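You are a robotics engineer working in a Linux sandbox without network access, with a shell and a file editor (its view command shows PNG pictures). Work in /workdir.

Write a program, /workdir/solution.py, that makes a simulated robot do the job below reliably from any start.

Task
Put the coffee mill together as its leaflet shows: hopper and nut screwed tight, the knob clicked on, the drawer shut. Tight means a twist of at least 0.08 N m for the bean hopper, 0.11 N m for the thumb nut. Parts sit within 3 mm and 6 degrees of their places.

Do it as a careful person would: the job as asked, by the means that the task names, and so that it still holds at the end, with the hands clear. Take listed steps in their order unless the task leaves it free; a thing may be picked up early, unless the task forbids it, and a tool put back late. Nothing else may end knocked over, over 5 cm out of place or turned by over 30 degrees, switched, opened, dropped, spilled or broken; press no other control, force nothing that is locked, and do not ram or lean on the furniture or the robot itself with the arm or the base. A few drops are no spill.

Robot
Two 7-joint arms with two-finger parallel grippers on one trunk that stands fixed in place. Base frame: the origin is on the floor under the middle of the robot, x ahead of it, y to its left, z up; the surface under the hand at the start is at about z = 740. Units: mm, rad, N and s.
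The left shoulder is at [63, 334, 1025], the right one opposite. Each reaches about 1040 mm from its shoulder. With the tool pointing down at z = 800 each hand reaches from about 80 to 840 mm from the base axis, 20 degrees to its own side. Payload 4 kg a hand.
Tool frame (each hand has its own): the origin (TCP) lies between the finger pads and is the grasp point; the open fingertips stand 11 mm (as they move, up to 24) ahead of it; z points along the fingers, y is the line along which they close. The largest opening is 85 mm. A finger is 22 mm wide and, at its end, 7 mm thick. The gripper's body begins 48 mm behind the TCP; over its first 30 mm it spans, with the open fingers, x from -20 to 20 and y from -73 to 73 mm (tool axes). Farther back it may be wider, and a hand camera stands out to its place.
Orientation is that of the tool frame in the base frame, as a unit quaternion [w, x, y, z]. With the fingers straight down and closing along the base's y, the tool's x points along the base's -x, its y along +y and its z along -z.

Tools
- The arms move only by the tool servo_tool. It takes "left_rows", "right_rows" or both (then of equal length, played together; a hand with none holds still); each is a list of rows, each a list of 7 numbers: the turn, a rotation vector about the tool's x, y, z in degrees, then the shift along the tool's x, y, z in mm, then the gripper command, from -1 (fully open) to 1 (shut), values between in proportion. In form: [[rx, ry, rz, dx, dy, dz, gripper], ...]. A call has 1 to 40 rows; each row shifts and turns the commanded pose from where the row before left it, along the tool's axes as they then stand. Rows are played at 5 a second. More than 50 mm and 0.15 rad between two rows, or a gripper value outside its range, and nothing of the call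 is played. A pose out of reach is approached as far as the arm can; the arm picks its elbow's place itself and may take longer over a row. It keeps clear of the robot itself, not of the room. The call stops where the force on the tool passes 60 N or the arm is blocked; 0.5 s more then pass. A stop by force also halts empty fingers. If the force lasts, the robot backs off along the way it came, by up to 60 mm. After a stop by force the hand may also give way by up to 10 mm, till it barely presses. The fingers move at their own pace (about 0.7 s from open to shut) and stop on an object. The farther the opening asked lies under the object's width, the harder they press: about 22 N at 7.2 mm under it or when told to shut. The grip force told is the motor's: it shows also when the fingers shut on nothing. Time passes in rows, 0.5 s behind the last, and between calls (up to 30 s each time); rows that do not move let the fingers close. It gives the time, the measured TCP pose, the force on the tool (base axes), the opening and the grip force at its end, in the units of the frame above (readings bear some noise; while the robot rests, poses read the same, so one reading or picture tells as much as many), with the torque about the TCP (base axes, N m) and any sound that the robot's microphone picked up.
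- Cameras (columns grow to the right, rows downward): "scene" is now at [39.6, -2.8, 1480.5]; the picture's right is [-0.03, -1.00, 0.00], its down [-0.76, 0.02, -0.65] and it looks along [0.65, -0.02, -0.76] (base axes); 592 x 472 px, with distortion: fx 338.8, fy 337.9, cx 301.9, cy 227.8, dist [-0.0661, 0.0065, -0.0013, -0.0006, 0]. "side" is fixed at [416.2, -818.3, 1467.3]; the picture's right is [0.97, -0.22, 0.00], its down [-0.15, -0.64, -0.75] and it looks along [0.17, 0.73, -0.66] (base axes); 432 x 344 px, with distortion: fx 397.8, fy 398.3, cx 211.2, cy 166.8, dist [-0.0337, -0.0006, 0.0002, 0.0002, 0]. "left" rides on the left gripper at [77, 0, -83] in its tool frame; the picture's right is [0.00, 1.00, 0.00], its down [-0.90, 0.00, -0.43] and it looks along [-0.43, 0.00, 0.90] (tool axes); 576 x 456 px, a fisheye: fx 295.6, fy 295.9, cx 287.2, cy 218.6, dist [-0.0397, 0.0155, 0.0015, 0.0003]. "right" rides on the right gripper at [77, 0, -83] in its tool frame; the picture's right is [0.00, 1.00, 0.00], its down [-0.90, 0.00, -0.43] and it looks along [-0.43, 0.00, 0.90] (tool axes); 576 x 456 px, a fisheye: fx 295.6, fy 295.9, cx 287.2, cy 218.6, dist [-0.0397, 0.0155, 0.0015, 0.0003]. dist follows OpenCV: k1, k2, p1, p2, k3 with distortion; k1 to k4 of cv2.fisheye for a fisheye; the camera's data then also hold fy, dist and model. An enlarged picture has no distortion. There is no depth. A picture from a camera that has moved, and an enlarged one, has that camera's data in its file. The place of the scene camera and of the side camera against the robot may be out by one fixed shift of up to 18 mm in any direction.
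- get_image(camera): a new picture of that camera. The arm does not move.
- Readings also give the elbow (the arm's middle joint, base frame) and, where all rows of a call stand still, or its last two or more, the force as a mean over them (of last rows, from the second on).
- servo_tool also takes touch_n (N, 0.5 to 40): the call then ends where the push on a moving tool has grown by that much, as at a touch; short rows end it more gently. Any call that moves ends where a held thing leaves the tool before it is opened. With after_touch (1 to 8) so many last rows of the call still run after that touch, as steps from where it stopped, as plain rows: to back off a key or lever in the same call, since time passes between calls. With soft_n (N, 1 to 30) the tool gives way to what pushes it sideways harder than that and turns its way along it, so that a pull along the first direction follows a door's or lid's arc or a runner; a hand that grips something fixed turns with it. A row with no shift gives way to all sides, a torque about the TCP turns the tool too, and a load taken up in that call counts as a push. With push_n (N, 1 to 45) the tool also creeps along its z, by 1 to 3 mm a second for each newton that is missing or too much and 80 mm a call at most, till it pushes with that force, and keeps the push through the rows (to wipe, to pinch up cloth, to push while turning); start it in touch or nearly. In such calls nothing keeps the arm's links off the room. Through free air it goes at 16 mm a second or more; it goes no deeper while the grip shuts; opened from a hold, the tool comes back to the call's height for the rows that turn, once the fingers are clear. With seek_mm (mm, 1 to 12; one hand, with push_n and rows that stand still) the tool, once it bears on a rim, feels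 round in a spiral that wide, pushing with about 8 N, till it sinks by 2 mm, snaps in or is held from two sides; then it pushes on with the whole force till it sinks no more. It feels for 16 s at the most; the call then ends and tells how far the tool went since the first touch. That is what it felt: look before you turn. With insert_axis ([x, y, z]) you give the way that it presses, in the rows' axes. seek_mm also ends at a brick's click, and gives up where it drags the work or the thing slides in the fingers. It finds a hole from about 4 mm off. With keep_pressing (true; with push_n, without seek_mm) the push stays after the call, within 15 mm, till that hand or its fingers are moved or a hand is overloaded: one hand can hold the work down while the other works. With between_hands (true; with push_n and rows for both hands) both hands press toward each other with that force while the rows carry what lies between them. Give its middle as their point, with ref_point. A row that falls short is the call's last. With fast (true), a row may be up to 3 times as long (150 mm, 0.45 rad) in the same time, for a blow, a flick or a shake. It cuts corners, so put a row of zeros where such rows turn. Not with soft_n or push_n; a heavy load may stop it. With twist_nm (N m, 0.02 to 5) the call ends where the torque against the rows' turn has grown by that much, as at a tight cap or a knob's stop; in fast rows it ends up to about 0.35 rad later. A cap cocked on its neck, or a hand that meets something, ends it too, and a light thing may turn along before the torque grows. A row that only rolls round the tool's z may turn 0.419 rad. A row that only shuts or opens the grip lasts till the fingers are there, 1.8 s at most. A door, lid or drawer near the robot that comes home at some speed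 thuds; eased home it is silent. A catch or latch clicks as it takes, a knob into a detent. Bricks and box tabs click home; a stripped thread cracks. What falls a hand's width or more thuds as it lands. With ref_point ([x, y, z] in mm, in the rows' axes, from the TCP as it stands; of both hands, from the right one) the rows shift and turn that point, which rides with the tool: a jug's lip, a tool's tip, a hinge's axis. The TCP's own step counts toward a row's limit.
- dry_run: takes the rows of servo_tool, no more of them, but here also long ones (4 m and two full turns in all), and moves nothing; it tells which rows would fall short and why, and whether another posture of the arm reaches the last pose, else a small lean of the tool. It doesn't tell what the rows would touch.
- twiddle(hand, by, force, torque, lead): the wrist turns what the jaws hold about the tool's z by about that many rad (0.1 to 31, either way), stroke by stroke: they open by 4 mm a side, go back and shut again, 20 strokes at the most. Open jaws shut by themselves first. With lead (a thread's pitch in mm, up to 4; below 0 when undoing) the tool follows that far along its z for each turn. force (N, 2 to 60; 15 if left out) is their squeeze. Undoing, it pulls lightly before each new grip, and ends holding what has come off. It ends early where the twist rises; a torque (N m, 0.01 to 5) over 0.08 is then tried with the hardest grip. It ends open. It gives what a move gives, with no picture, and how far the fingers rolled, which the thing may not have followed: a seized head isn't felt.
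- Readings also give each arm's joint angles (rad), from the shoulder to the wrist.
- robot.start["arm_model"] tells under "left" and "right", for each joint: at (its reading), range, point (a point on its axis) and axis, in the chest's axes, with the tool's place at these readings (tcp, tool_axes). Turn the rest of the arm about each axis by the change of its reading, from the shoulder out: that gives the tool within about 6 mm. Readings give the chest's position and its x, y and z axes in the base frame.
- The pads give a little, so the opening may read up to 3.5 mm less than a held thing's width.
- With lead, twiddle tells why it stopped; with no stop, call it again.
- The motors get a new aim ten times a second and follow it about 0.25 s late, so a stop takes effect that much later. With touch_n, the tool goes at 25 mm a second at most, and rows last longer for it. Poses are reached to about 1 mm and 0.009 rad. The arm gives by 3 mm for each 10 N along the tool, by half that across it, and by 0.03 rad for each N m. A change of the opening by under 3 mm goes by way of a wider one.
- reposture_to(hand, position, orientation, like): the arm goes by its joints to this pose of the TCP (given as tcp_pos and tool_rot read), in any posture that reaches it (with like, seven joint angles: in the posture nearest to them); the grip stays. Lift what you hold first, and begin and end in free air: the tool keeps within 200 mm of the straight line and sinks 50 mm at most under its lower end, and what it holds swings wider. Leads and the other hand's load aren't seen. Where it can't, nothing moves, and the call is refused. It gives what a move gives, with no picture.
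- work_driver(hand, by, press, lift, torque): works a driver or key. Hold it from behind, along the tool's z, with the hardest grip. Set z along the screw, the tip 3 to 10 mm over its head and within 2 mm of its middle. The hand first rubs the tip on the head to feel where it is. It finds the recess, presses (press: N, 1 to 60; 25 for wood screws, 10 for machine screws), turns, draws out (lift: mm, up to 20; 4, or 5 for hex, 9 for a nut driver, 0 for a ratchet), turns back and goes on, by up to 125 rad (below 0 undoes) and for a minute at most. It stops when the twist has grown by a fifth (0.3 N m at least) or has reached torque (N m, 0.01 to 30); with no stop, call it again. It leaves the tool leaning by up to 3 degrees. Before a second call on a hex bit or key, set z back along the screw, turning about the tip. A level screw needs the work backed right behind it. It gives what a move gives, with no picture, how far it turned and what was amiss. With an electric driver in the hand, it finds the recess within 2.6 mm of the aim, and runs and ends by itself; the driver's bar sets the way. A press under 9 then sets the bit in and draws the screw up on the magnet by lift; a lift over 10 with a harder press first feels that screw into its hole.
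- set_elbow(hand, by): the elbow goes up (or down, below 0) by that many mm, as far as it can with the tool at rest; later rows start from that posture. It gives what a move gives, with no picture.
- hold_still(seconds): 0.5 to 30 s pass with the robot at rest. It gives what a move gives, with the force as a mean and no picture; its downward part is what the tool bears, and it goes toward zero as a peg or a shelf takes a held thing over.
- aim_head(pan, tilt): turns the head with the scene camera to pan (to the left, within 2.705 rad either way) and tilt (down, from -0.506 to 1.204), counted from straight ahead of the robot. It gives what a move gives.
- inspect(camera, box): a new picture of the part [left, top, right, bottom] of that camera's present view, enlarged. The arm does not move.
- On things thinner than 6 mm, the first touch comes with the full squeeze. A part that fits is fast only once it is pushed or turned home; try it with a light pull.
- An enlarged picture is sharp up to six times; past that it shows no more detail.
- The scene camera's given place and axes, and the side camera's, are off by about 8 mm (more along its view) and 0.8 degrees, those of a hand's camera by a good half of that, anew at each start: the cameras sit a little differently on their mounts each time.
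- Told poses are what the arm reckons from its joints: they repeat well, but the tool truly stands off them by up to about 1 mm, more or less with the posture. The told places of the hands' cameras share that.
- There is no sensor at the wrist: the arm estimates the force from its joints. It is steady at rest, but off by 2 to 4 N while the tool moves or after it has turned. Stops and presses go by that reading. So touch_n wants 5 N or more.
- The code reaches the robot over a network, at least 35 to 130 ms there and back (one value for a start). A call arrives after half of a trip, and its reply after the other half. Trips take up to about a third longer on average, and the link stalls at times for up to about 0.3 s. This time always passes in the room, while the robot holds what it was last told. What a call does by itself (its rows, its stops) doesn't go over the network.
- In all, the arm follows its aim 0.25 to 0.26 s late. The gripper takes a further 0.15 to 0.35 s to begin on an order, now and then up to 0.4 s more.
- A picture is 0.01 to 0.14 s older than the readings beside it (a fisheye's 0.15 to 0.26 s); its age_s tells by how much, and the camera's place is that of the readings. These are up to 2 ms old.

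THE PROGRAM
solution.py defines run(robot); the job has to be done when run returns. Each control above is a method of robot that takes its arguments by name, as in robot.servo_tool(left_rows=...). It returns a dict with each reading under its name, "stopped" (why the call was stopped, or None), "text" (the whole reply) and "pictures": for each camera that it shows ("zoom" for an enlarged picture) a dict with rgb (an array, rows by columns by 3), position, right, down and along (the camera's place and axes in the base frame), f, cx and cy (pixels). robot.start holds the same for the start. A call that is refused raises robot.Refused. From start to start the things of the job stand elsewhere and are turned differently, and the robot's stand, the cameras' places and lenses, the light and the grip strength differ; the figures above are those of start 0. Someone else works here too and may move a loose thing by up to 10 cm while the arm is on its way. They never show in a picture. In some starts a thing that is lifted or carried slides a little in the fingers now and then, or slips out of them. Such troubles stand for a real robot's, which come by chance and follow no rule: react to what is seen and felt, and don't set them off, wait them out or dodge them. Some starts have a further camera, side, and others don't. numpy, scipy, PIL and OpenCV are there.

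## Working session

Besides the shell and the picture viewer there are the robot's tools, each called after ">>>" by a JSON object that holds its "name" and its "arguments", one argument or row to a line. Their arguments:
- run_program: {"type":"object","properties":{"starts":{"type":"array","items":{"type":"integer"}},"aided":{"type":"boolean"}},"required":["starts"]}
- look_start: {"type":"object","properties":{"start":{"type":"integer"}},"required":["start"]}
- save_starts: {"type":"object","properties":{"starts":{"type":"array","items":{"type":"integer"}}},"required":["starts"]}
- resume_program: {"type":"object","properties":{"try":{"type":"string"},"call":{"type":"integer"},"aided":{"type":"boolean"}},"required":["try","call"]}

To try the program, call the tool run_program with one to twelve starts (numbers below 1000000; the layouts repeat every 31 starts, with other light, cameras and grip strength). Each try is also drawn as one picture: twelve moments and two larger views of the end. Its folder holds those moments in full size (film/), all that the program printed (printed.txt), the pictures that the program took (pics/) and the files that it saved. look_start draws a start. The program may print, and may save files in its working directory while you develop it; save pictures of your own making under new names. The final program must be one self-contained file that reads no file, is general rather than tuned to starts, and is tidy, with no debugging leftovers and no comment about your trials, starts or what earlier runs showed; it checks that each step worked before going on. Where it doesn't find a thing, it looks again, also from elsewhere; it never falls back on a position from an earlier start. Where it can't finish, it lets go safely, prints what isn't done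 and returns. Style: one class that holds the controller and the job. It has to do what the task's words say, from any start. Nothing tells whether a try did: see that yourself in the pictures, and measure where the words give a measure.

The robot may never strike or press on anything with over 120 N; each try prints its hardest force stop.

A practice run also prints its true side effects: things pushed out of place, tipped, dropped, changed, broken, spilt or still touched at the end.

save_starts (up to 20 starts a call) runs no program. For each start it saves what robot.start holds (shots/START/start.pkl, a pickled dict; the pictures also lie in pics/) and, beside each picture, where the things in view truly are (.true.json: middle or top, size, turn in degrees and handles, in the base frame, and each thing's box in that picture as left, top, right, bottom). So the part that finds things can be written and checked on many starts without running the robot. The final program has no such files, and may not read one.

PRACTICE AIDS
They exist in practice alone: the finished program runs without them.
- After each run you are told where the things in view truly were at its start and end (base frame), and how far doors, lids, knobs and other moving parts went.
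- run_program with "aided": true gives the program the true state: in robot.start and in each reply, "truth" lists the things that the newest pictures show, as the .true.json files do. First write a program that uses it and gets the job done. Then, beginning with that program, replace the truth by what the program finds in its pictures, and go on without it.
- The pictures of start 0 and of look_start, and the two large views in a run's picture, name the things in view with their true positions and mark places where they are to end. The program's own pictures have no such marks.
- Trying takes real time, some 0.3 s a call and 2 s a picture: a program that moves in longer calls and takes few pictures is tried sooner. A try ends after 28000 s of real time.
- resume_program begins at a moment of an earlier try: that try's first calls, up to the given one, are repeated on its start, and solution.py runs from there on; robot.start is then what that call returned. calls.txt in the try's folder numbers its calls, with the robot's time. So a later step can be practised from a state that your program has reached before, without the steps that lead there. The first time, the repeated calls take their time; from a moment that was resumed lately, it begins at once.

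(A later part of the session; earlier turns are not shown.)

```bash
cd /workdir; cat src/b_models.py src/c_arm.py
```

```text
# ---------------------------------------------------------------- the mill's parts (each stands on its z = 0)


def square(half, low, high, cut=False):
    return box((-half, half), (-half, half), (low, high), cut=cut)


def slab(xs, ys, zs, radius=0.0):
    """A hull: a box whose plan is grown by a radius."""
    return np.array([xs[0], ys[0], zs[0]], float), np.array([xs[1], ys[1], zs[1]], float), radius


def post(radius, low, high, x=0.0, y=0.0):
    return slab((x, x), (y, y), (low, high), radius)


TEETH = [(r * np.cos(np.radians(a + d)), r * np.sin(np.radians(a + d)))
         for a in range(0, 360, 30) for r, d in ((16.0, 0), (19.1, 13), (19.1, 17))]

MODEL = dict(
    case=[square(65.8, 4.5, 11.5), box((-54.7, 54.7), (-52.2, 55), (14, 75)), box((-43.2, 43.2), (-52.2, 45), (14, 63.7), cut=True),
          box((-60.7, 60.7), (-57.9, 60.7), (75, 85)), lathe([(0, 85), (26.85, 85), (26.85, 96.6), (25.5, 98), (0, 98)]),
          lathe([(0, 75), (13.5, 75), (13.5, 85), (20.8, 85), (20.8, 97.1), (21.7, 98), (0, 98)], cut=True)],
    drawer=[box((-41.7, 41.7), (-32.3, 61.5), (0, 44.3)), box((-36.8, 36.8), (-32.3, 56.6), (5, 44.3), cut=True),
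            box((-47, 47), (-40.3, -32.3), (0, 51.8)),
            lathe([(0, 40.3), (4, 40.3), (4, 48.7), (9.6, 50.7), (9.6, 59), (6, 62), (0, 62)], shift(z=28.3) @ turn(X, 90))],
    ring=[lathe([(14.3, 0), (18.9, 0), (19.9, 1), (19.9, 23), (18.9, 24), (14.3, 24), (13.3, 23), (13.3, 1)])],
    spindle=[lathe([(0, 0), (13, 0), (13, 8.4), (6.9, 31.7), (5, 31.7), (5, 83.6), (0, 83.6)]), square(3.5, 83.6, 109.5),
             lathe([(0, 109.5), (3, 109.5), (3, 119), (2, 120), (0, 120)])],
    hopper=[lathe([(27.3, 0), (31.7, 0), (31.7, 23.8), (45.7, 60.2), (41.8, 60.2), (28.7, 21.3), (21.8, 21.3), (21.8, 12),
                   (27.3, 12)]),
            lathe([(8.2, 50.5), (15, 50.5), (15, 67.2), (9.4, 67.2), (8.2, 66)]),
            box((14, 42), (-4.5, 4.5), (53.2, 60.2)), box((-42, -14), (-4.5, 4.5), (53.2, 60.2))],
    bush=[lathe([(6.1, 0), (7.05, 0), (7.95, 0.9), (7.95, 12.9), (12.95, 12.9), (12.95, 23.1), (5.2, 23.1), (5.2, 0.9)])],
    setter=[prism(TEETH, 0, 10.1), square(3.93, 0, 9.1, cut=True), square(4.95, 9.1, 10.1, cut=True)],
    crank=[rod(11.9, 0, 15.1), square(3.9, 0, 15.1, cut=True), box((10, 70), (-6.7, 6.7), (0, 7)),
           rod(11.8, 0, 7.5, shift(79.6)), lathe([(0, 7.5), (4.1, 7.5), (4.1, 24.7), (3.3, 25.5), (0, 25.5)], shift(79.6))],
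    nut=[lathe([(0, 12), (3, 12), (3, 0), (12.85, 0), (12.85, 16.2), (9.75, 19.2), (0, 19.2)])],
    knob=[lathe([(0, 19), (4.2, 19), (4.2, 0), (12, 0), (12, 20), (16, 25.8), (16, 33.9), (9, 40), (0, 40)])],
    board=[box((-125, 125), (-140, 140), (0, 8))])
MODEL['housing'] = MODEL['case'][:4]

COLOUR = dict(case='warm', drawer='warm', ring='steel', spindle='steel', hopper='warm', bush='warm', setter='steel',
              crank='black', nut='warm', knob='warm', board='blue')
ALIKE = ('knob', 'bush', 'nut')
ROUND = ('ring', *ALIKE)

HULL = dict(
    case=[slab((-66, 66), (-66, 66), (0, 14)), slab((-61, 61), (-58, 61), (0, 86)), post(27, 0, 98)],
    drawer=[slab((-42, 42), (-33, 62), (0, 45)), slab((-47, 47), (-41, -32), (0, 52)), slab((-10, 10), (-62, -40), (18, 38))],
    ring=[post(20, 0, 24)],
    spindle=[post(13, 0, 32), post(5, 0, 120)],
    hopper=[post(32, 0, 24), post(39, 24, 42), post(46, 42, 60), post(15, 0, 67)],
    bush=[post(8, 0, 13), post(13, 13, 23)],
    setter=[post(19, 0, 10)],
    crank=[post(12, 0, 15), slab((0, 80), (-7, 7), (0, 7)), post(12, 0, 8, x=80), post(4, 0, 26, x=80)],
    nut=[post(13, 0, 19)],
    knob=[post(12, 0, 24), post(16, 24, 40)])

SKIN = {name: edges(model, 1e4 * Z, 16.0 if name in ('case', 'drawer', 'board') else 6.0)[0] for name, model in MODEL.items()}
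MIDDLE = {name: np.array([40.0 * (name == 'crank'), 0, skin[:, 2].max() / 2]) for name, skin in SKIN.items()}
RADIUS = {name: np.linalg.norm(skin - MIDDLE[name], axis=1).max() for name, skin in SKIN.items()}


def core(name):
    """Some points within a part."""
    points = np.random.default_rng(0).uniform(SKIN[name].min(0), SKIN[name].max(0), (2000, 3))
    return points[inside(MODEL[name], points)][:40]


CORE = {name: core(name) for name in MODEL}
ANY_WAY, SQUARE_ON, ACROSS = range(0, 360, 15), range(0, 360, 90), (0, 180)

# Where a part can be held: the point between the pads, its width there, the ways to close, the fingertips' depth.
HOLDS = dict(
    case=[((0, 0, 93), 53.8, ANY_WAY, 6.5)],
    drawer=[((0, -36.3, 46), 8.0, ACROSS, 5.5), ((39.2, 5, 36), 4.9, (90, 270), 8.0), ((-39.2, 5, 36), 4.9, (90, 270), 8.0),
            ((0, 59, 36), 4.9, ACROSS, 8.0)],
    ring=[((0, 0, 18), 39.8, ANY_WAY, 4.0), ((0, 0, 12), 39.8, ANY_WAY, 8.0)],
    spindle=[((0, 0, 98), 7.0, SQUARE_ON, 11.0), ((0, 0, 62), 10.0, ANY_WAY, 8.0)],
    hopper=[((0, 0, 62), 30.0, ANY_WAY, 8.0), ((0, 0, 11), 63.4, ANY_WAY, 8.0)],
    bush=[((0, 0, 18), 25.9, ANY_WAY, 3.5), ((0, 0, 17), 25.9, ANY_WAY, 8.0), ((0, 0, 5), 15.9, ANY_WAY, 7.0)],
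    setter=[((0, 0, 5), 37.4, range(0, 360, 30), 8.0)],
    crank=[((0, 0, 9), 23.8, ANY_WAY, 6.5), ((38, 0, 4), 13.4, ACROSS, 4.5), ((79.6, 0, 19), 8.2, ANY_WAY, 7.0)],
    nut=[((0, 0, 10), 25.7, ANY_WAY, 7.5)],
    knob=[((0, 0, 30), 32.0, ANY_WAY, 8.0), ((0, 0, 9), 24.0, ANY_WAY, 7.0)])

# Where each part belongs, in the leaflet's order and in the frame of the case, whose opening faces -y.
SEAT = dict(case=shift(), drawer=shift(0, -20, 14), ring=shift(z=85), spindle=shift(z=79), hopper=shift(z=85.5),
            bush=shift(z=139.8), setter=shift(z=162.9), crank=shift(z=173), nut=shift(z=188.1), knob=shift(79.6, 0, 180.5))
PIN = np.array([79.6, 0, 20])

# What each part goes onto, and the point of that which it has to meet.
MATE = dict(ring=('case', 98 * Z), spindle=('ring', 24 * Z), hopper=('case', 98 * Z), knob=('crank', PIN),
            **dict.fromkeys(('bush', 'setter', 'crank', 'nut'), ('spindle', 110 * Z)))

# How far over its seat a part rests until it is screwed or clicked home.
PROUD = dict(hopper=6.0, nut=6.2, knob=4.0)

# The threads: pitch, the height of the fingertips on the part, and the twist (N m) at which it is well tight.
THREAD = dict(hopper=(4.0, 61.6, 0.12), nut=(1.0, 3.5, 0.16))

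# The room over the case that the hand sweeps as it turns the nut.
NUT_HAND = [post(30, 185, 235), post(75, 235, 275), post(110, 275, 500)]


def placed(model, T):
    return [dict(s, place=T @ s['place'], back=s['back'] @ inv(T)) for s in model]


# ---------------------------------------------------------------- finding parts in pictures

YAWS = dict(case=range(0, 360, 6), drawer=range(0, 360, 8), crank=range(0, 360, 10), setter=(0, 10, 20), board=range(-120, -59, 3))
SPINS = dict(hopper=range(0, 180, 5), spindle=range(0, 90, 6), setter=range(0, 90, 3))
SURE = dict(case=0.33, housing=0.3, drawer=0.38, ring=0.5, spindle=0.4, hopper=0.45, bush=0.6, setter=0.45, crank=0.4, nut=0.55, knob=0.55)


def tips(least, most, step):
    """Turns that tip the z axis all round, by angles in this range."""
    return [turn(turn(Z, a)[:3, 0], angle) for angle in np.arange(least, most + 1, step)
            for a in np.linspace(0, 360, max(1, round(360 * np.sin(np.radians(angle)) / step)), endpoint=False)]


def attitudes(name, fallen):
    """The ways in which a part may rest: on its foot or nearly, or else fallen over."""
    if name == 'crank':
        leans = [turn(X, a) @ turn(Y, b) for a in (-135, -90, -45, 45, 90, 135, 180) for b in (0, -10 * (a == 180))] if fallen else tips(0, 13, 13)
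    elif name in ('case', 'drawer'):
        leans = [turn(axis, a) for axis in (X, Y) for a in (-12, 12)] if fallen else [np.eye(4)]
    elif name == 'spindle':
        leans = tips(82, 98, 5.3) if fallen else [np.eye(4)]
    elif fallen:
        leans = tips(37.5, 90 if name in ('ring', 'setter') else 180, 13)
    else:
        leans = tips(0, 14, 7) if name == 'hopper' else tips(0, 12 if name == 'setter' else 24, 12)
    return [turn(Z, yaw) @ lean for yaw in YAWS.get(name, (0,)) for lean in leans]


def resting(name, attitude, spot):
    """The pose of a part in this attitude with its middle over a spot and its lowest point on the table."""
    T = attitude @ pose(-MIDDLE[name])
    return shift(spot[0], spot[1], TABLE - apply(T, SKIN[name])[:, 2].min()) @ T


def above_table(name, T):
    """T, raised where the part would sink into the table."""
    return shift(z=max(0.0, TABLE - 0.3 - apply(T, SKIN[name])[:, 2].min())) @ T


def search(name, views, turns, spot, reach, tolerance, least_colour):
    """For each attitude, the best pose of a part near a spot, with its merit; the best come first."""
    levels = (0,) if name in ('case', 'board') else (0, 8, 16) if name == 'setter' else (0, 8, 15, 22) if name == 'crank' else (0, 8) if tolerance > 2 else (0, 4, 8)
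    shifts = np.array([(x, y, z) for x, y in grid(1.25 * tolerance, reach, reach) for z in levels])
    found = []
    for attitude in turns:
        T = resting(name, attitude, spot)
        colour = colour_merits(apply(T, CORE[name][:16]), COLOUR[name], views, shifts)
        likely = np.flatnonzero(colour >= max(least_colour, colour.max() - 0.35))
        if len(likely):
            spacing = np.clip(RADIUS[name] / 7, 3, 14)
            merits = (colour[likely] + 0.1) * (0.15 + edge_merits(MODEL[name], T, views, shifts[likely], tolerance, spacing))
            found.append((merits.max(), pose(shifts[likely[merits.argmax()]]) @ T))
    return sorted(found, key=lambda option: -option[0])


def showing(views, point, size):
    return [view for view in views if sample(free(view), pixels(view, point + grid(size, size, size, 0))).any()]


def proof(name, T, views):
    """How plainly the wide pictures that hold all of a part show it at T, each allowed a small error of its own."""
    seen = [sample(free(view), pixels(view, apply(T, CORE[name]))).mean() for view in views]
    chosen = [view for view, share in zip(views, seen) if share > max(0.5, max(seen) - 0.1)][:4]
    shares = [settle(name, T, [view], (), (1.5, 1, 0.7), (1.5, 1.5, 0.3, 2, 2, 1))[1] for view in chosen]
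    return sum(shares) / (len(shares) + 0.1) * colour_merits(apply(T, CORE[name]), COLOUR[name], views, IN_PLACE)[0]


def scan(name, views, spot, reach, fallen):
    """The likely poses of a part within reach of a spot, with their merits, from wide pictures; the best come first."""
    for view in views:
        view['cache'].clear()
    turns = [turn(Z, yaw) for yaw in YAWS.get(name, (0,)) if name != 'case' or yaw < 90]
    turns += attitudes(name, True)[::2] if fallen else []
    tolerance, tile = np.clip(RADIUS[name] / 22 * (name != 'spindle'), 1.6, 6), 60 if fallen else max(90, RADIUS[name])
    rough = []
    for point in [*spot[:2], TABLE + 5 + min(MIDDLE[name][2], 25)] + grid(tile, *np.add(reach, tile / 2), 0):
        near = showing(views, point, tile / 2)
        if (colour_merits(grid(3, 3, 3, 0) + point, COLOUR[name], near, grid(6, tile / 2, tile / 2, 0)) > 0.5).any():
            rough += search(name, near, turns, point, tile / 2 + tolerance, tolerance, 0.4)[:3]
    tried, found = [], []
    for _, T in sorted(rough, key=lambda option: -option[0]):
        middle = apply(T, MIDDLE[name])
        if len(tried) < 10 and sum(np.linalg.norm(middle - other) < 20 for other in tried) < (3 if name in YAWS or fallen else 1):
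            tried.append(middle)
            near = showing(views, middle, RADIUS[name] / 2)
            T, _ = settle(name, T, near, (), [*tolerance * np.array([1.5, 1.2, 1, 0.7]), 1.3])
            found.append((proof(name, T, near), T))
    return sorted(found, key=lambda option: -option[0])


def settle(name, T, views, screens, reaches=(3, 2, 1.3, 0.8, 0.5, 0.35), slack=(5, 5, 5, 10, 10, 8)):
    """The pose near T at which a part fits the pictures best, and the share of its edges that they show."""
    centred = placed(MODEL[name], pose(-MIDDLE[name]))
    T, share = fit([(centred, view) for view in views], T @ pose(MIDDLE[name]), slack, reaches,
                   np.clip(RADIUS[name] / 14, 1.3, 5), screens)
    return T @ pose(-MIDDLE[name]), share


def spun(name, T, views, screens):
    """A part's pose with the turn about its own axis that fits the pictures best."""
    marks = MODEL[name][dict(hopper=2, spindle=1, setter=0)[name]:]
    options = [T @ turn(Z, angle) for angle in SPINS[name]]
    return matches(marks, options, views, IN_PLACE, 0.9 if name == 'hopper' else 0.3, 1.2, screens)[0]


def recognise(name, views, spot, screens, fallen):
    """The pose of a part near a spot, from close pictures, and how surely they show it (1 and over: no doubt)."""
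    best = np.eye(4), 0.0
    tolerance = np.clip(RADIUS[name] / 22, 1.3, 4)
    for _, T in search(name, views, attitudes(name, fallen), spot, 12, tolerance, 0.0)[:4]:
        T, _ = settle(name, T, views, screens, tolerance * np.array([1.5, 1.2, 0.9]))
        T, share = settle(name, spun(name, T, views, screens) if name in SPINS else T, views, screens, (1.3, 0.8, 0.5, 0.35))
        best = max(best, (T, share / SURE[name]), key=lambda option: option[1])
    if name in ROUND and 30 < tilt(best[0]) < 170:
        return best[0] @ turn(Z, heading(best[0][2, :3])), best[1]
    return facing(best[0], views, screens) if name == 'case' and best[1] else best


def facing(T, views, screens):
    """The case's pose with its opening on the side that fits best, and how surely the pictures show it."""
    options = [settle('case', T @ turn(Z, a), views, screens, (3, 2, 1.3, 0.8, 0.5, 0.35), (3, 3, 2, 0.3, 0.3, 2)) for a in SQUARE_ON]
    T, share = max(options, key=lambda option: option[1])
    return T, share / SURE['case']


BENCH = (590, 0), (320, 640)
LEAST_MERIT, LEAST_SURENESS, LEAST_GRIP_SHARE = 0.15, 0.75, 0.22
SEARCH_ORDER = [['drawer'], ['hopper'], ['case'], ['spindle'], ['setter'], ['ring'], ['crank'], ALIKE]
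BOARD = slab((-125, 125), (-140, 140), (0, 8))
LEFT_BOARD = [BOARD, post(18, 0, 22, 70, -79)]
RIGHT_BOARD = [BOARD, slab((-63.5, -54.5), (45, 95), (0, 22)), slab((10.5, 19.5), (45, 95), (0, 22)),
               post(4.5, 0, 22, -70, -81), post(10, 0, 16, 20, -10)]
LEAFLET = [slab((-185, 236), (140, 335), (0, 265))]
LEAFLET_FACE = np.array([(x, y, z) for x in (-185, 236) for y, z in ((140, 0), (335, 0), (260, 265))])

# ---------------------------------------------------------------- the arms

HANDS = ('left', 'right')
SIDE = {'left': 1, 'right': -1}
OTHER = {'left': 'right', 'right': 'left'}
SHOULDER = {hand: np.array([60.0, 330.0 * SIDE[hand], 1025.0]) for hand in HANDS}
UPPER_ARM, FOREARM, WRIST_TO_TCP = 420.9, 314.4, 309.4
SIDE_ROOM = {'left': 420.0, 'right': 650.0}
BOARD_TO_WALL, LINK_WIDTH = 840.0, 85.0
WIDEST = 85.0
MOST_CALLS, ATTEMPTS = 2500, 5
CRAMPED = 1000.0

# Where to try again when a part stops on a rim: along the pads, across them, and turned (degrees).
PROBES = [(0, 0, 0), (1.6, 0, 5), (-1.6, 0, -5), (0, 1.4, 9), (0, -1.4, -9), (3.2, 0, 0), (-3.2, 0, 0), (4.8, 0, 0), (-4.8, 0, 0)]
CAMERA_SLANT = 25.5
CAMERA_AXES = np.c_[[0, 1, 0], [-0.90283, 0, -0.43], [-0.43, 0, 0.90283]]
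TOLD_MOUNT = {'left': pose((76.8, -0.1, -84.2), CAMERA_AXES), 'right': pose((76.8, -0.1, -82.9), CAMERA_AXES)}


def posture(hand, T):
    """For a tool pose, or an array of them, with the elbow up: the room (about mm) that the joints leave, the last
    joint's angle, and how far the arm stands out to its side."""
    side, shoulder, along_tool = SIDE[hand], SHOULDER[hand], T[..., :3, 2]
    wrist = T[..., :3, 3] - WRIST_TO_TCP * along_tool
    span, way = np.linalg.norm(wrist - shoulder, axis=-1), unit(wrist - shoulder)
    along = np.minimum((UPPER_ARM ** 2 - FOREARM ** 2 + span ** 2) / (2 * span), UPPER_ARM - 1)
    rise = np.sqrt(UPPER_ARM ** 2 - along ** 2)
    elbow = shoulder + along[..., None] * way + rise[..., None] * unit(Z - way[..., 2:] * way)
    bend, hinge = angle_between(wrist - elbow, along_tool), np.cross(wrist - elbow, along_tool)
    roll = -side * np.degrees(np.arctan2(dot(hinge, T[..., :3, 0]), -dot(hinge, T[..., :3, 1])))
    room = np.min([728 - span, span - 290, 3 * (114 - bend), 3 * (bend - 20), 2 * (150 - abs(roll)),
                   200 + side * wrist[..., 1], wrist[..., 0] - 170], axis=0)
    elbow_out = side * elbow[..., 1] + rise * np.sin(np.radians(0.18 * roll))
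    return room, roll, np.max([elbow_out, side * wrist[..., 1], side * T[..., 1, 3]], axis=0)


def fingertip(opening):
    """How far the fingertips stand ahead of the TCP."""
    return np.interp(opening, [0, 20, 40, 60, 85], [24.3, 23.6, 21.6, 18.2, 11.2])


@functools.lru_cache(64)
def hand_points(opening):
    """Points on the outside of the gripper, its camera and the wrist, in the tool frame."""
    tip, half = fingertip(opening), opening / 2
    slabs = [(11, half, half + 7.5, tip), (11, half, half + 7.5, tip - 10), (11, half, half + 12, tip - 20),
             (11, half, half + 15, tip - 32), (19, half * 0.8, half + 21, tip - 44), (20, 0, 62 + half / 4, -50),
             (20, 0, 62 + half / 4, -65), (20, 0, 62 + half / 4, -80)]
    points = [(x, side * y, z) for wide, near, far, z in slabs for x in (-wide, 0, wide) for side in (-1, 1)
              for y in np.linspace(near, far, 2 + int((far - near) / 15))]
    points += [(r * np.cos(t), r * np.sin(t), z) for r, z in ((38, -80), (40, -110), (47, -145), (47, -190), (47, -250))
               for t in np.radians(np.arange(0, 360, 30))]
    points += [(x, y, z) for x, z in ((45, -85), (62, -86), (78, -78), (94, -70), (106, -98), (80, -150), (80, -190))
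               for y in (-22, 0, 22)]
    return np.array(points)


def fingers(opening):
    """A model of the two fingers and their links, in the tool frame."""
    tip, half = fingertip(opening), opening / 2
    side = [(half, tip), (half + 7.5, tip), (half + 15, tip - 32), (half + 24, tip - 44), (64, -70), (0, -70), (0, -48),
            (half * 0.8, -48), (half, tip - 38)]
    across = pose(rotation=np.c_[Y, Z, X])
    return [prism(np.multiply(side, (sign, 1)), -13, 13, across) for sign in (-1, 1)]


def finger_plates(opening):
    """The bright side plates of the fingers that the hand's camera sees."""
    half = (opening + np.interp(opening, [0, 20, 50, 85], [-0.65, 0.77, 0.2, 0])) / 2
    end = fingertip(opening) - 5.2 + np.interp(opening, [0, 20, 50, 85], [-0.29, 0.66, 1.24, 0])
    return [box((12.29, 12.3), (sign * (half + 0.95), sign * (half + 5.96)), (end - 33.7, end)) for sign in (-1, 1)]


@functools.lru_cache(64)
def pad_points(opening):
    """Points that lie close together all over the ends of the fingers, in the tool frame."""
    return np.array([(x, side * (opening / 2 + y), fingertip(opening) - z) for side in (-1, 1)
                     for x in np.linspace(-11, 11, 7) for y in (0, 3.7, 7.5) for z in (0, 5, 10, 16, 22)])


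@functools.lru_cache(None)
def grips(name, handy):
    """For each place at which a part can be held: the tool's poses in the part's frame, how poor a grip each is, and
    the width held. The handy ones are those with which the part can be fitted."""
    found = []
    most = 15 if name == 'case' else 45 if handy else 180
    for rank, (point, width, closings, depth) in enumerate(HOLDS[name][:1] if handy else HOLDS[name]):
        leans = {*range(-most, most + 1, 15), -7, 7}
        ways = np.array(list(itertools.product(leans, (0, 2.5, 5), (0,) if name in ('case', 'spindle') else (0, -4, 4))))
        leaning = np.array([turn(Y, lean) @ DOWN @ shift(aside, 0, depth - less - fingertip(width)) for lean, less, aside in ways])
        poses = np.concatenate([shift(*point) @ turn(Z, closing) @ leaning for closing in closings])
        poorness = np.tile(5 * rank + abs(ways) @ [0.2 if handy else 0.07, 2, 0.8], len(closings))
        ends = np.vstack([pad_points(width + 3), pad_points(width + 3) + Z])
        clear = np.array([not inside(MODEL[name], apply(T, ends)).any() for T in poses])
        found.append((poses[clear], poorness[clear], width))
    return found


def hull_distance(points, T, hull):
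    q, nearest = apply(inv(T), points), np.inf
    for low, high, radius in hull:
        beyond = np.maximum(low - q, q - high)
        across = np.linalg.norm(np.maximum(beyond[:, :2], 0), axis=1) + np.minimum(beyond[:, :2].max(1), 0) - radius
        gap = np.hypot(np.maximum(across, 0), np.maximum(beyond[:, 2], 0)) + np.minimum(np.maximum(across, beyond[:, 2]), 0)
        nearest = min(nearest, gap.min())
    return nearest


def glide(hand, start, goal, step, turn_step=7.5):
    """Poses on the straight way from start to goal, rolling the way round that the last joint allows."""
    tip = swing(start[:3, 2], goal[:3, 2])
    lean = rotvec(tip)
    roll = rotvec(inv(tip @ start) @ goal)[2]

    def at(share, roll):
        rotation = turn(lean + 1e-12, share * np.linalg.norm(lean)) @ start @ turn(Z, share * roll)
        return pose(start[:3, 3] + share * (goal[:3, 3] - start[:3, 3]), rotation[:3, :3])

    angles = np.unwrap(posture(hand, np.array([at(share, roll) for share in np.linspace(0, 1, 9)]))[1], period=360)
    if abs(angles[-1]) > 185:
        roll -= 360 * np.sign(roll) if abs(roll) > 60 else 0
    distance, bend = np.linalg.norm(goal[:3, 3] - start[:3, 3]), np.linalg.norm(lean)
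    count = int(np.ceil(max(distance / step, np.hypot(bend, roll) / turn_step, 1)))
    return [at((i + 1) / count, roll) for i in range(count)]
```

```bash
cd /workdir; cat src/a_geom.py
```

```text
import contextlib
import functools
import itertools

import cv2
import numpy as np
from scipy.spatial.transform import Rotation

# ---------------------------------------------------------------- poses (4 x 4; mm and degrees)

X, Y, Z = np.eye(3)
TABLE = 740.0


def unit(v):
    return v / np.maximum(np.linalg.norm(v, axis=-1, keepdims=True), 1e-9)


def pose(position=(0, 0, 0), rotation=np.eye(3)):
    T = np.eye(4)
    T[:3, :3], T[:3, 3] = rotation, position
    return T


def shift(x=0.0, y=0.0, z=0.0):
    return pose((x, y, z))


def turn(axis, degrees):
    return pose(rotation=Rotation.from_rotvec(np.radians(degrees) * unit(np.asarray(axis, float))).as_matrix())


def inv(T):
    return pose(-T[:3, :3].T @ T[:3, 3], T[:3, :3].T)


def trued(T):
    """T without the rounding errors that long products gather."""
    return pose(T[:3, 3], Rotation.from_matrix(T[:3, :3]).as_matrix())


def apply(T, points):
    return np.asarray(points, float) @ T[:3, :3].T + T[:3, 3]


def rotvec(T):
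    return np.degrees(Rotation.from_matrix(T[:3, :3]).as_rotvec())


def dot(a, b):
    return (a * b).sum(-1)


def angle_between(a, b):
    return np.degrees(np.arccos(np.clip(dot(unit(a), unit(b)), -1, 1)))


def swing(a, b):
    """The shortest turn that takes direction a to direction b."""
    axis = np.cross(a, b)
    return turn(axis if np.linalg.norm(axis) > 1e-9 else np.cross(a, a[[1, 2, 0]] + X), angle_between(a, b))


def nudged(T, step):
    """T shifted by step[:3] and turned about its own origin by the rotation vector step[3:]."""
    return pose(T[:3, 3] + step[:3], Rotation.from_rotvec(np.radians(step[3:])).as_matrix() @ T[:3, :3])


def heading(v):
    return np.degrees(np.arctan2(v[1], v[0]))


def wrap(degrees, period=360.0):
    return (degrees + period / 2) % period - period / 2


def tilt(T):
    return angle_between(T[:3, 2], Z)


def levelled(T):
    return pose(T[:3, 3], (swing(T[:3, 2], Z) @ T)[:3, :3])


DOWN = turn(Y, 180)


def tool_pose(position, yaw, lean=0.0, toward=0.0):
    """Fingers down, camera on the robot's side at yaw 0; the fingers lean by `lean` toward a heading."""
    return pose(position) @ turn(turn(Z, toward)[:3, 1], -lean) @ turn(Z, yaw) @ DOWN


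# ---------------------------------------------------------------- solids and their visible edges

CELL = 0.2


def solid(polygon, heights, place, cut):
    polygon = np.asarray(polygon, float)
    filled = np.where((polygon[:, :1] == 0) & (heights is None), polygon - [1, 0], polygon)
    corner = filled.min(0) - 1
    mask = np.zeros(np.ceil((filled.max(0) + 1 - corner) / CELL).astype(int)[::-1], np.uint8)
    cv2.fillPoly(mask, [np.round((filled - corner) / CELL * 16).astype(np.int32)], 1, shift=4)
    mask = (cv2.dilate if cut else cv2.erode)(mask, np.ones((3, 3), np.uint8))
    return dict(polygon=polygon, heights=heights, place=place, back=inv(place), cut=cut, mask=mask > 0, corner=corner,
                creases={})


def lathe(profile, place=np.eye(4), cut=False):
    """A solid of revolution about z from its closed (radius, height) profile."""
    return solid(profile, None, place, cut)


def rod(radius, low, high, place=np.eye(4), cut=False):
    return lathe([(0, low), (radius, low), (radius, high), (0, high)], place, cut)


def prism(polygon, low, high, place=np.eye(4), cut=False):
    return solid(polygon, (low, high), place, cut)


def box(xs, ys, zs, place=np.eye(4), cut=False):
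    return prism([(xs[0], ys[0]), (xs[1], ys[0]), (xs[1], ys[1]), (xs[0], ys[1])], *zs, place, cut)


def inside(model, points):
    """Which of the points (in the model's frame) lie within it; cuts take away from the solids before them."""
    columns = np.ones((4, points.size // 3), np.float32)
    columns[:3] = points.reshape(-1, 3).T
    result = np.zeros(columns.shape[1], bool)
    for s in model:
        x, y, z = s['back'][:3].astype(np.float32) @ columns
        across = (np.sqrt(x * x + y * y), z) if s['heights'] is None else (x, y)
        column, row = [np.clip((value - float(corner)) / CELL + 0.5, 0, count - 1).astype(np.int32)
                       for value, corner, count in zip(across, s['corner'], s['mask'].shape[::-1])]
        hit = s['mask'].take(row * s['mask'].shape[1] + column)
        if s['heights'] is not None:
            margin = -CELL if s['cut'] else CELL
            hit &= (z > s['heights'][0] + margin) & (z < s['heights'][1] - margin)
        result = result & ~hit if s['cut'] else result | hit
    return result.reshape(points.shape[:-1])


def line(a, b, spacing):
    """Points on a line, each followed by the line's direction."""
    way = np.subtract(b, a)
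    count = int(np.sqrt(way @ way) / spacing + 0.37)
    return np.hstack([a + np.outer((np.arange(count) + 0.5) / max(count, 1), way), np.tile(unit(way), (count, 1))])


def creases(s, spacing):
    if spacing not in s['creases']:
        found = []
        for a, b in zip(s['polygon'], np.roll(s['polygon'], -1, 0)):
            if s['heights'] is not None:
                found += [line((*a, z), (*b, z), spacing) for z in s['heights']]
                found.append(line((*a, s['heights'][0]), (*a, s['heights'][1]), spacing))
            elif a[0] > 0:
                t = np.linspace(0, 2 * np.pi, int(2 * np.pi * a[0] / spacing) + 4, endpoint=False)
                found.append(np.c_[a[0] * np.cos(t), a[0] * np.sin(t), 0 * t + a[1], -np.sin(t), np.cos(t), 0 * t])
        s['creases'][spacing] = np.vstack(found)
    return s['creases'][spacing]


def contours(s, eye, spacing):
    found = []
    for a, b in zip(s['polygon'], np.roll(s['polygon'], -1, 0)) if s['heights'] is None else ():
        if abs(b[1] - a[1]) > spacing / 2 and max(a[0], b[0]) > 0:
            c = (a[0] + (b[0] - a[0]) * (eye[2] - a[1]) / (b[1] - a[1])) / (np.hypot(eye[0], eye[1]) + 1e-9)
            for t in np.arctan2(eye[1], eye[0]) + np.array([-1, 1]) * np.arccos(c) if abs(c) < 1 else ():
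                found.append(line(*[(r * np.cos(t), r * np.sin(t), z) for r, z in (a, b)], spacing))
    return found


def edges(model, eye, spacing):
    """Points on the model's creases and on its contours as seen from the eye, with their tangents."""
    found = [np.vstack([creases(s, spacing), *contours(s, apply(s['back'], eye), spacing)]) for s in model]
    return (np.vstack([apply(s['place'], f[:, :3]) for s, f in zip(model, found)]),
            np.vstack([f[:, 3:] @ s['place'][:3, :3].T for s, f in zip(model, found)]))


SIGHT_STEPS = np.r_[0.5, 1, 1.6, 2.3, 3:20:1.5, 20:60:2.5, 60:170:5]


def unhidden(model, points, eye):
    sight = points[:, None] + unit(eye - points)[:, None] * SIGHT_STEPS[:, None]
    return ~inside(model, sight).any(1)


# ---------------------------------------------------------------- pictures

def pixels(view, points):
    q = apply(inv(view['eye']), points)
    depth = np.maximum(q[..., 2:], 1.0)
    return q[..., :2] / depth * view['f'] + view['centre']


def shifted_pixels(view, points, shifts):
    """The pixels of all the points for each of the shifts."""
    own = apply(inv(view['eye']), points).T.astype(np.float32)
    moved = (shifts @ view['eye'][:3, :3]).T.astype(np.float32)
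    x, y, depth = (np.add.outer(a, b) for a, b in zip(moved, own))
    scale = float(view['f']) / np.maximum(depth, 1)
    return cv2.merge([x * scale + float(view['centre'][0]), y * scale + float(view['centre'][1])])


FIXED_POINT = 4096


def layer(make):
    """Keeps a picture that is derived from a view with that view, in fixed point to save room."""
    def kept(view, *settings):
        key = make, *settings
        if key not in view['cache']:
            view['cache'][key] = (make(view, *settings) * FIXED_POINT).astype(np.int16)
        return view['cache'][key]
    return kept


def sample(image, uv):
    """The values of a layer at these pixels."""
    uv = np.asarray(uv, np.float32)
    rows = uv.reshape(-1, *uv.shape[-2:]) if uv.ndim > 1 else uv[None, None]
    values = [cv2.remap(image, rows[i:i + 30000], None, cv2.INTER_LINEAR, borderMode=cv2.BORDER_REPLICATE)
              for i in range(0, len(rows), 30000)]
    return np.concatenate(values).reshape(uv.shape[:-1] + image.shape[2:]) * np.float32(1 / FIXED_POINT)


def logarithm(view, blur):
    """The picture's logarithm, in which an edge is as strong in shade as in light."""
    return np.log(cv2.GaussianBlur(view['rgb'].astype(np.float32), (0, 0), blur) + 14)


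smoothed = layer(logarithm)


def outline(model, T, view, spacing, screens=()):
    """The edge points of a model at T that the view shows: their places, pixels and pixel normals."""
    eye = view['eye'][:3, 3]
    own_eye = apply(inv(T), eye)
    p, t = edges(model, own_eye, spacing)
    seen = unhidden(model, p, own_eye)
    p, t = apply(T, p[seen]), t[seen] @ T[:3, :3].T
    uv = pixels(view, p)
    seen = (uv > 4).all(1) & (uv < np.array(view['rgb'].shape[1::-1]) - 5).all(1)
    seen &= apply(inv(view['eye']), p)[:, 2] > 10
    for other, place in [*screens, *view['screens']]:
        seen[seen] = unhidden(other, apply(inv(place), p[seen]), apply(inv(place), eye))
    p, t, uv = p[seen], t[seen], uv[seen]
    along = unit(pixels(view, p + 0.1 * t) - uv)
    return p, uv, np.c_[-along[:, 1], along[:, 0]]


def edge_offsets(view, p, uv, normal, reach):
    """For each edge point, how far (mm) along its normal the picture's edge lies, and how plain that edge is."""
    scale = view['f'] / apply(inv(view['eye']), p)[:, 2]
    step = max(reach * np.median(scale) / 5, 0.7)
    image = smoothed(view, 1 if step < 1.5 else 2 if step < 3 else 3)
    k = np.arange(-13, 14)
    line = uv[:, None] + normal[:, None] * (k * step)[:, None]
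    aside = np.c_[normal[:, 1], -normal[:, 0]][:, None] * max(2.0, step)
    profile = (sample(image, line) + sample(image, line + aside) + sample(image, line - aside)) / 3
    slope = np.linalg.norm(profile[:, 2:] - profile[:, :-2], axis=2) * max(1.0, 1.5 / step)
    before, here, after = slope[:, :-2], slope[:, 1:-1], slope[:, 2:]
    plain = here ** 2 / (here ** 2 + 0.08 ** 2)
    merit = plain * here ** 0.25 * np.exp(-0.5 * (k[2:-2] / 5) ** 2) * (here >= before) * (here >= after)
    best = np.arange(len(p)), merit.argmax(1)
    fine = 0.5 * (after[best] - before[best]) / np.maximum(2 * here[best] - before[best] - after[best], 1e-6)
    return (k[2:-2][best[1]] + np.clip(fine, -0.5, 0.5)) * step / scale, plain[best] * (merit[best] > 0), scale


def fit(pairs, T, slack, reaches=(3, 2, 1.3, 0.8, 0.5, 0.35), spacing=1.5, screens=()):
    """Moves a thing from T till its edges lie on those of the pictures; pairs holds a model and a view of it each.

    slack: how far T may be off (three shifts, three turns). Gives the pose and the share of edges found.
    """
    start, stiffness, share = T, 1 / np.square(np.maximum(slack, 1e-3)), 0.0
    for reach in reaches:
        rates, offsets, weights = [], [], []
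        for model, view in pairs:
            p, uv, normal = outline(model, T, view, spacing, screens)
            if len(p) < 5:
                continue
            offset, plain, scale = edge_offsets(view, p, uv, normal, reach)
            push = np.stack([((pixels(view, p + 0.01 * a) - uv) * normal).sum(1) / scale / 0.01 for a in (X, Y, Z)], 1)
            rates.append(np.c_[push, np.radians(np.cross(p - T[:3, 3], push))])
            offsets.append(offset)
            weights.append(plain)
        if not rates:
            return start, 0.0
        J, offset, plain = np.vstack(rates), np.concatenate(offsets), np.concatenate(weights)
        gone = np.r_[T[:3, 3] - start[:3, 3], rotvec(T @ inv(start))]
        step, miss = np.zeros(6), offset
        for _ in range(6):
            w = plain / (1 + (miss / (0.6 * reach)) ** 2) ** 2 * min(1.0, 60 / len(J)) / reach ** 2
            step = np.linalg.solve(J.T * w @ J + np.diag(stiffness), J.T * w @ offset - stiffness * gone)
            miss = offset - J @ step
        T = nudged(T, step)
        share = float(np.mean(plain * np.exp(-0.5 * (miss / (0.7 * reach)) ** 2)))
    return T, share


@layer
def edge_field(view, spread):
    """Edge strength and doubled direction at each pixel, spread over so many pixels."""
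    blur = 1 if spread < 3 else 2 if spread < 8 else 3
    gy, gx = np.gradient(logarithm(view, blur), axis=(0, 1))
    xx, yy, xy = (np.einsum('ijk,ijk->ij', a, b) for a, b in ((gx, gx), (gy, gy), (gx, gy)))
    field = np.dstack([xx - yy, 2 * xy]) / (xx + yy + 0.035 ** 2 / blur)[..., None]
    return np.clip(cv2.GaussianBlur(field, (0, 0), spread) * max(1.0, spread / blur / 1.5), -7, 7)


def warmth(view):
    return np.subtract(*logarithm(view, 2).transpose(2, 0, 1)[::2])


@layer
def tint(view, colour):
    """How well each pixel agrees with a colour, from 0 to 1, judged against the table's."""
    warm, light = warmth(view) - float(view['neutral']), logarithm(view, 2).mean(2)
    yellow, blue = np.clip((warm - 0.2) / 0.25, 0, 1), np.clip((-warm - 0.08) / 0.12, 0, 1)
    if colour == 'black':
        return np.clip((np.median(light) - light - 0.3 - 0.5 * blue) / 0.5, 0, 1) * (1 - yellow)
    if colour == 'steel':
        size = int(view['f'] / (view['eye'][2, 3] - TABLE) * 6) * 2 + 1
        contrast = cv2.morphologyEx(logarithm(view, 2), cv2.MORPH_GRADIENT, np.ones((size, size), np.uint8)).max(2)
        return np.clip((contrast - 0.1) / 0.2, 0, 1) * (1 - yellow)
    return yellow if colour == 'warm' else blue


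def free(view):
    """A layer that is 1 where the picture is open to the search, 0 at its border and where something known is."""
    if 'free' not in view:
        view['free'] = np.pad(np.full(np.array(view['rgb'].shape[:2]) - 4, FIXED_POINT, np.int16), 2)
    return view['free']


def cover(view, points):
    outer = cv2.convexHull(np.clip(pixels(view, points), -3000, 3000).astype(np.int32))
    cv2.fillConvexPoly(free(view), outer, 0)
    cv2.polylines(free(view), [outer], True, 0, 5)


def edge_merits(model, T, views, shifts, tolerance, spacing, screens=()):
    """How well the model's edges match the pictures' when it is moved from T by each of the shifts."""
    total, count, most = np.zeros(len(shifts)), np.zeros(len(shifts)), 25
    for view in views:
        p, uv, normal = outline(model, T, view, spacing, screens)
        if len(p):
            spread = tolerance * view['f'] / apply(inv(view['eye']), p.mean(0))[2]
            field = edge_field(view, np.exp(round(np.log(spread) * 3) / 3))
            doubled = np.c_[normal[:, 0] ** 2 - normal[:, 1] ** 2, 2 * normal[:, 0] * normal[:, 1]]
            uv = shifted_pixels(view, p, shifts)
            shown = sample(free(view), uv)
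            total += (sample(field, uv) * shown[..., None]).reshape(len(shifts), -1) @ doubled.astype(np.float32).ravel()
            count, most = count + shown.sum(1), max(most, len(p))
    return total / np.maximum(count, most)


def matches(model, poses, views, shifts, tolerance, spacing, screens=()):
    """Each of these poses moved by the shift that suits it best; those that match the pictures best come first."""
    merits = np.array([edge_merits(model, T, views, shifts, tolerance, spacing, screens) for T in poses])
    return [pose(shifts[merits[i].argmax()]) @ poses[i] for i in np.argsort(-merits.max(1))]


def colour_merits(points, colour, views, shifts):
    """What share of these points, moved by each of the shifts, the pictures show in that colour."""
    total, count = np.zeros(len(shifts)), np.zeros(len(shifts))
    for view in views:
        uv = shifted_pixels(view, points, shifts)
        shown = sample(free(view), uv)
        total, count = total + (sample(tint(view, colour), uv) * shown).sum(1), count + shown.sum(1)
    return total / np.maximum(count, len(points))


def grid(step, *reaches):
    axes = [np.arange(-int(r / step), int(r / step) + 1) * float(step) for r in reaches]
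    return np.stack(np.meshgrid(*axes, indexing='ij'), -1).reshape(-1, len(reaches))


IN_PLACE = np.zeros((1, 3))
```

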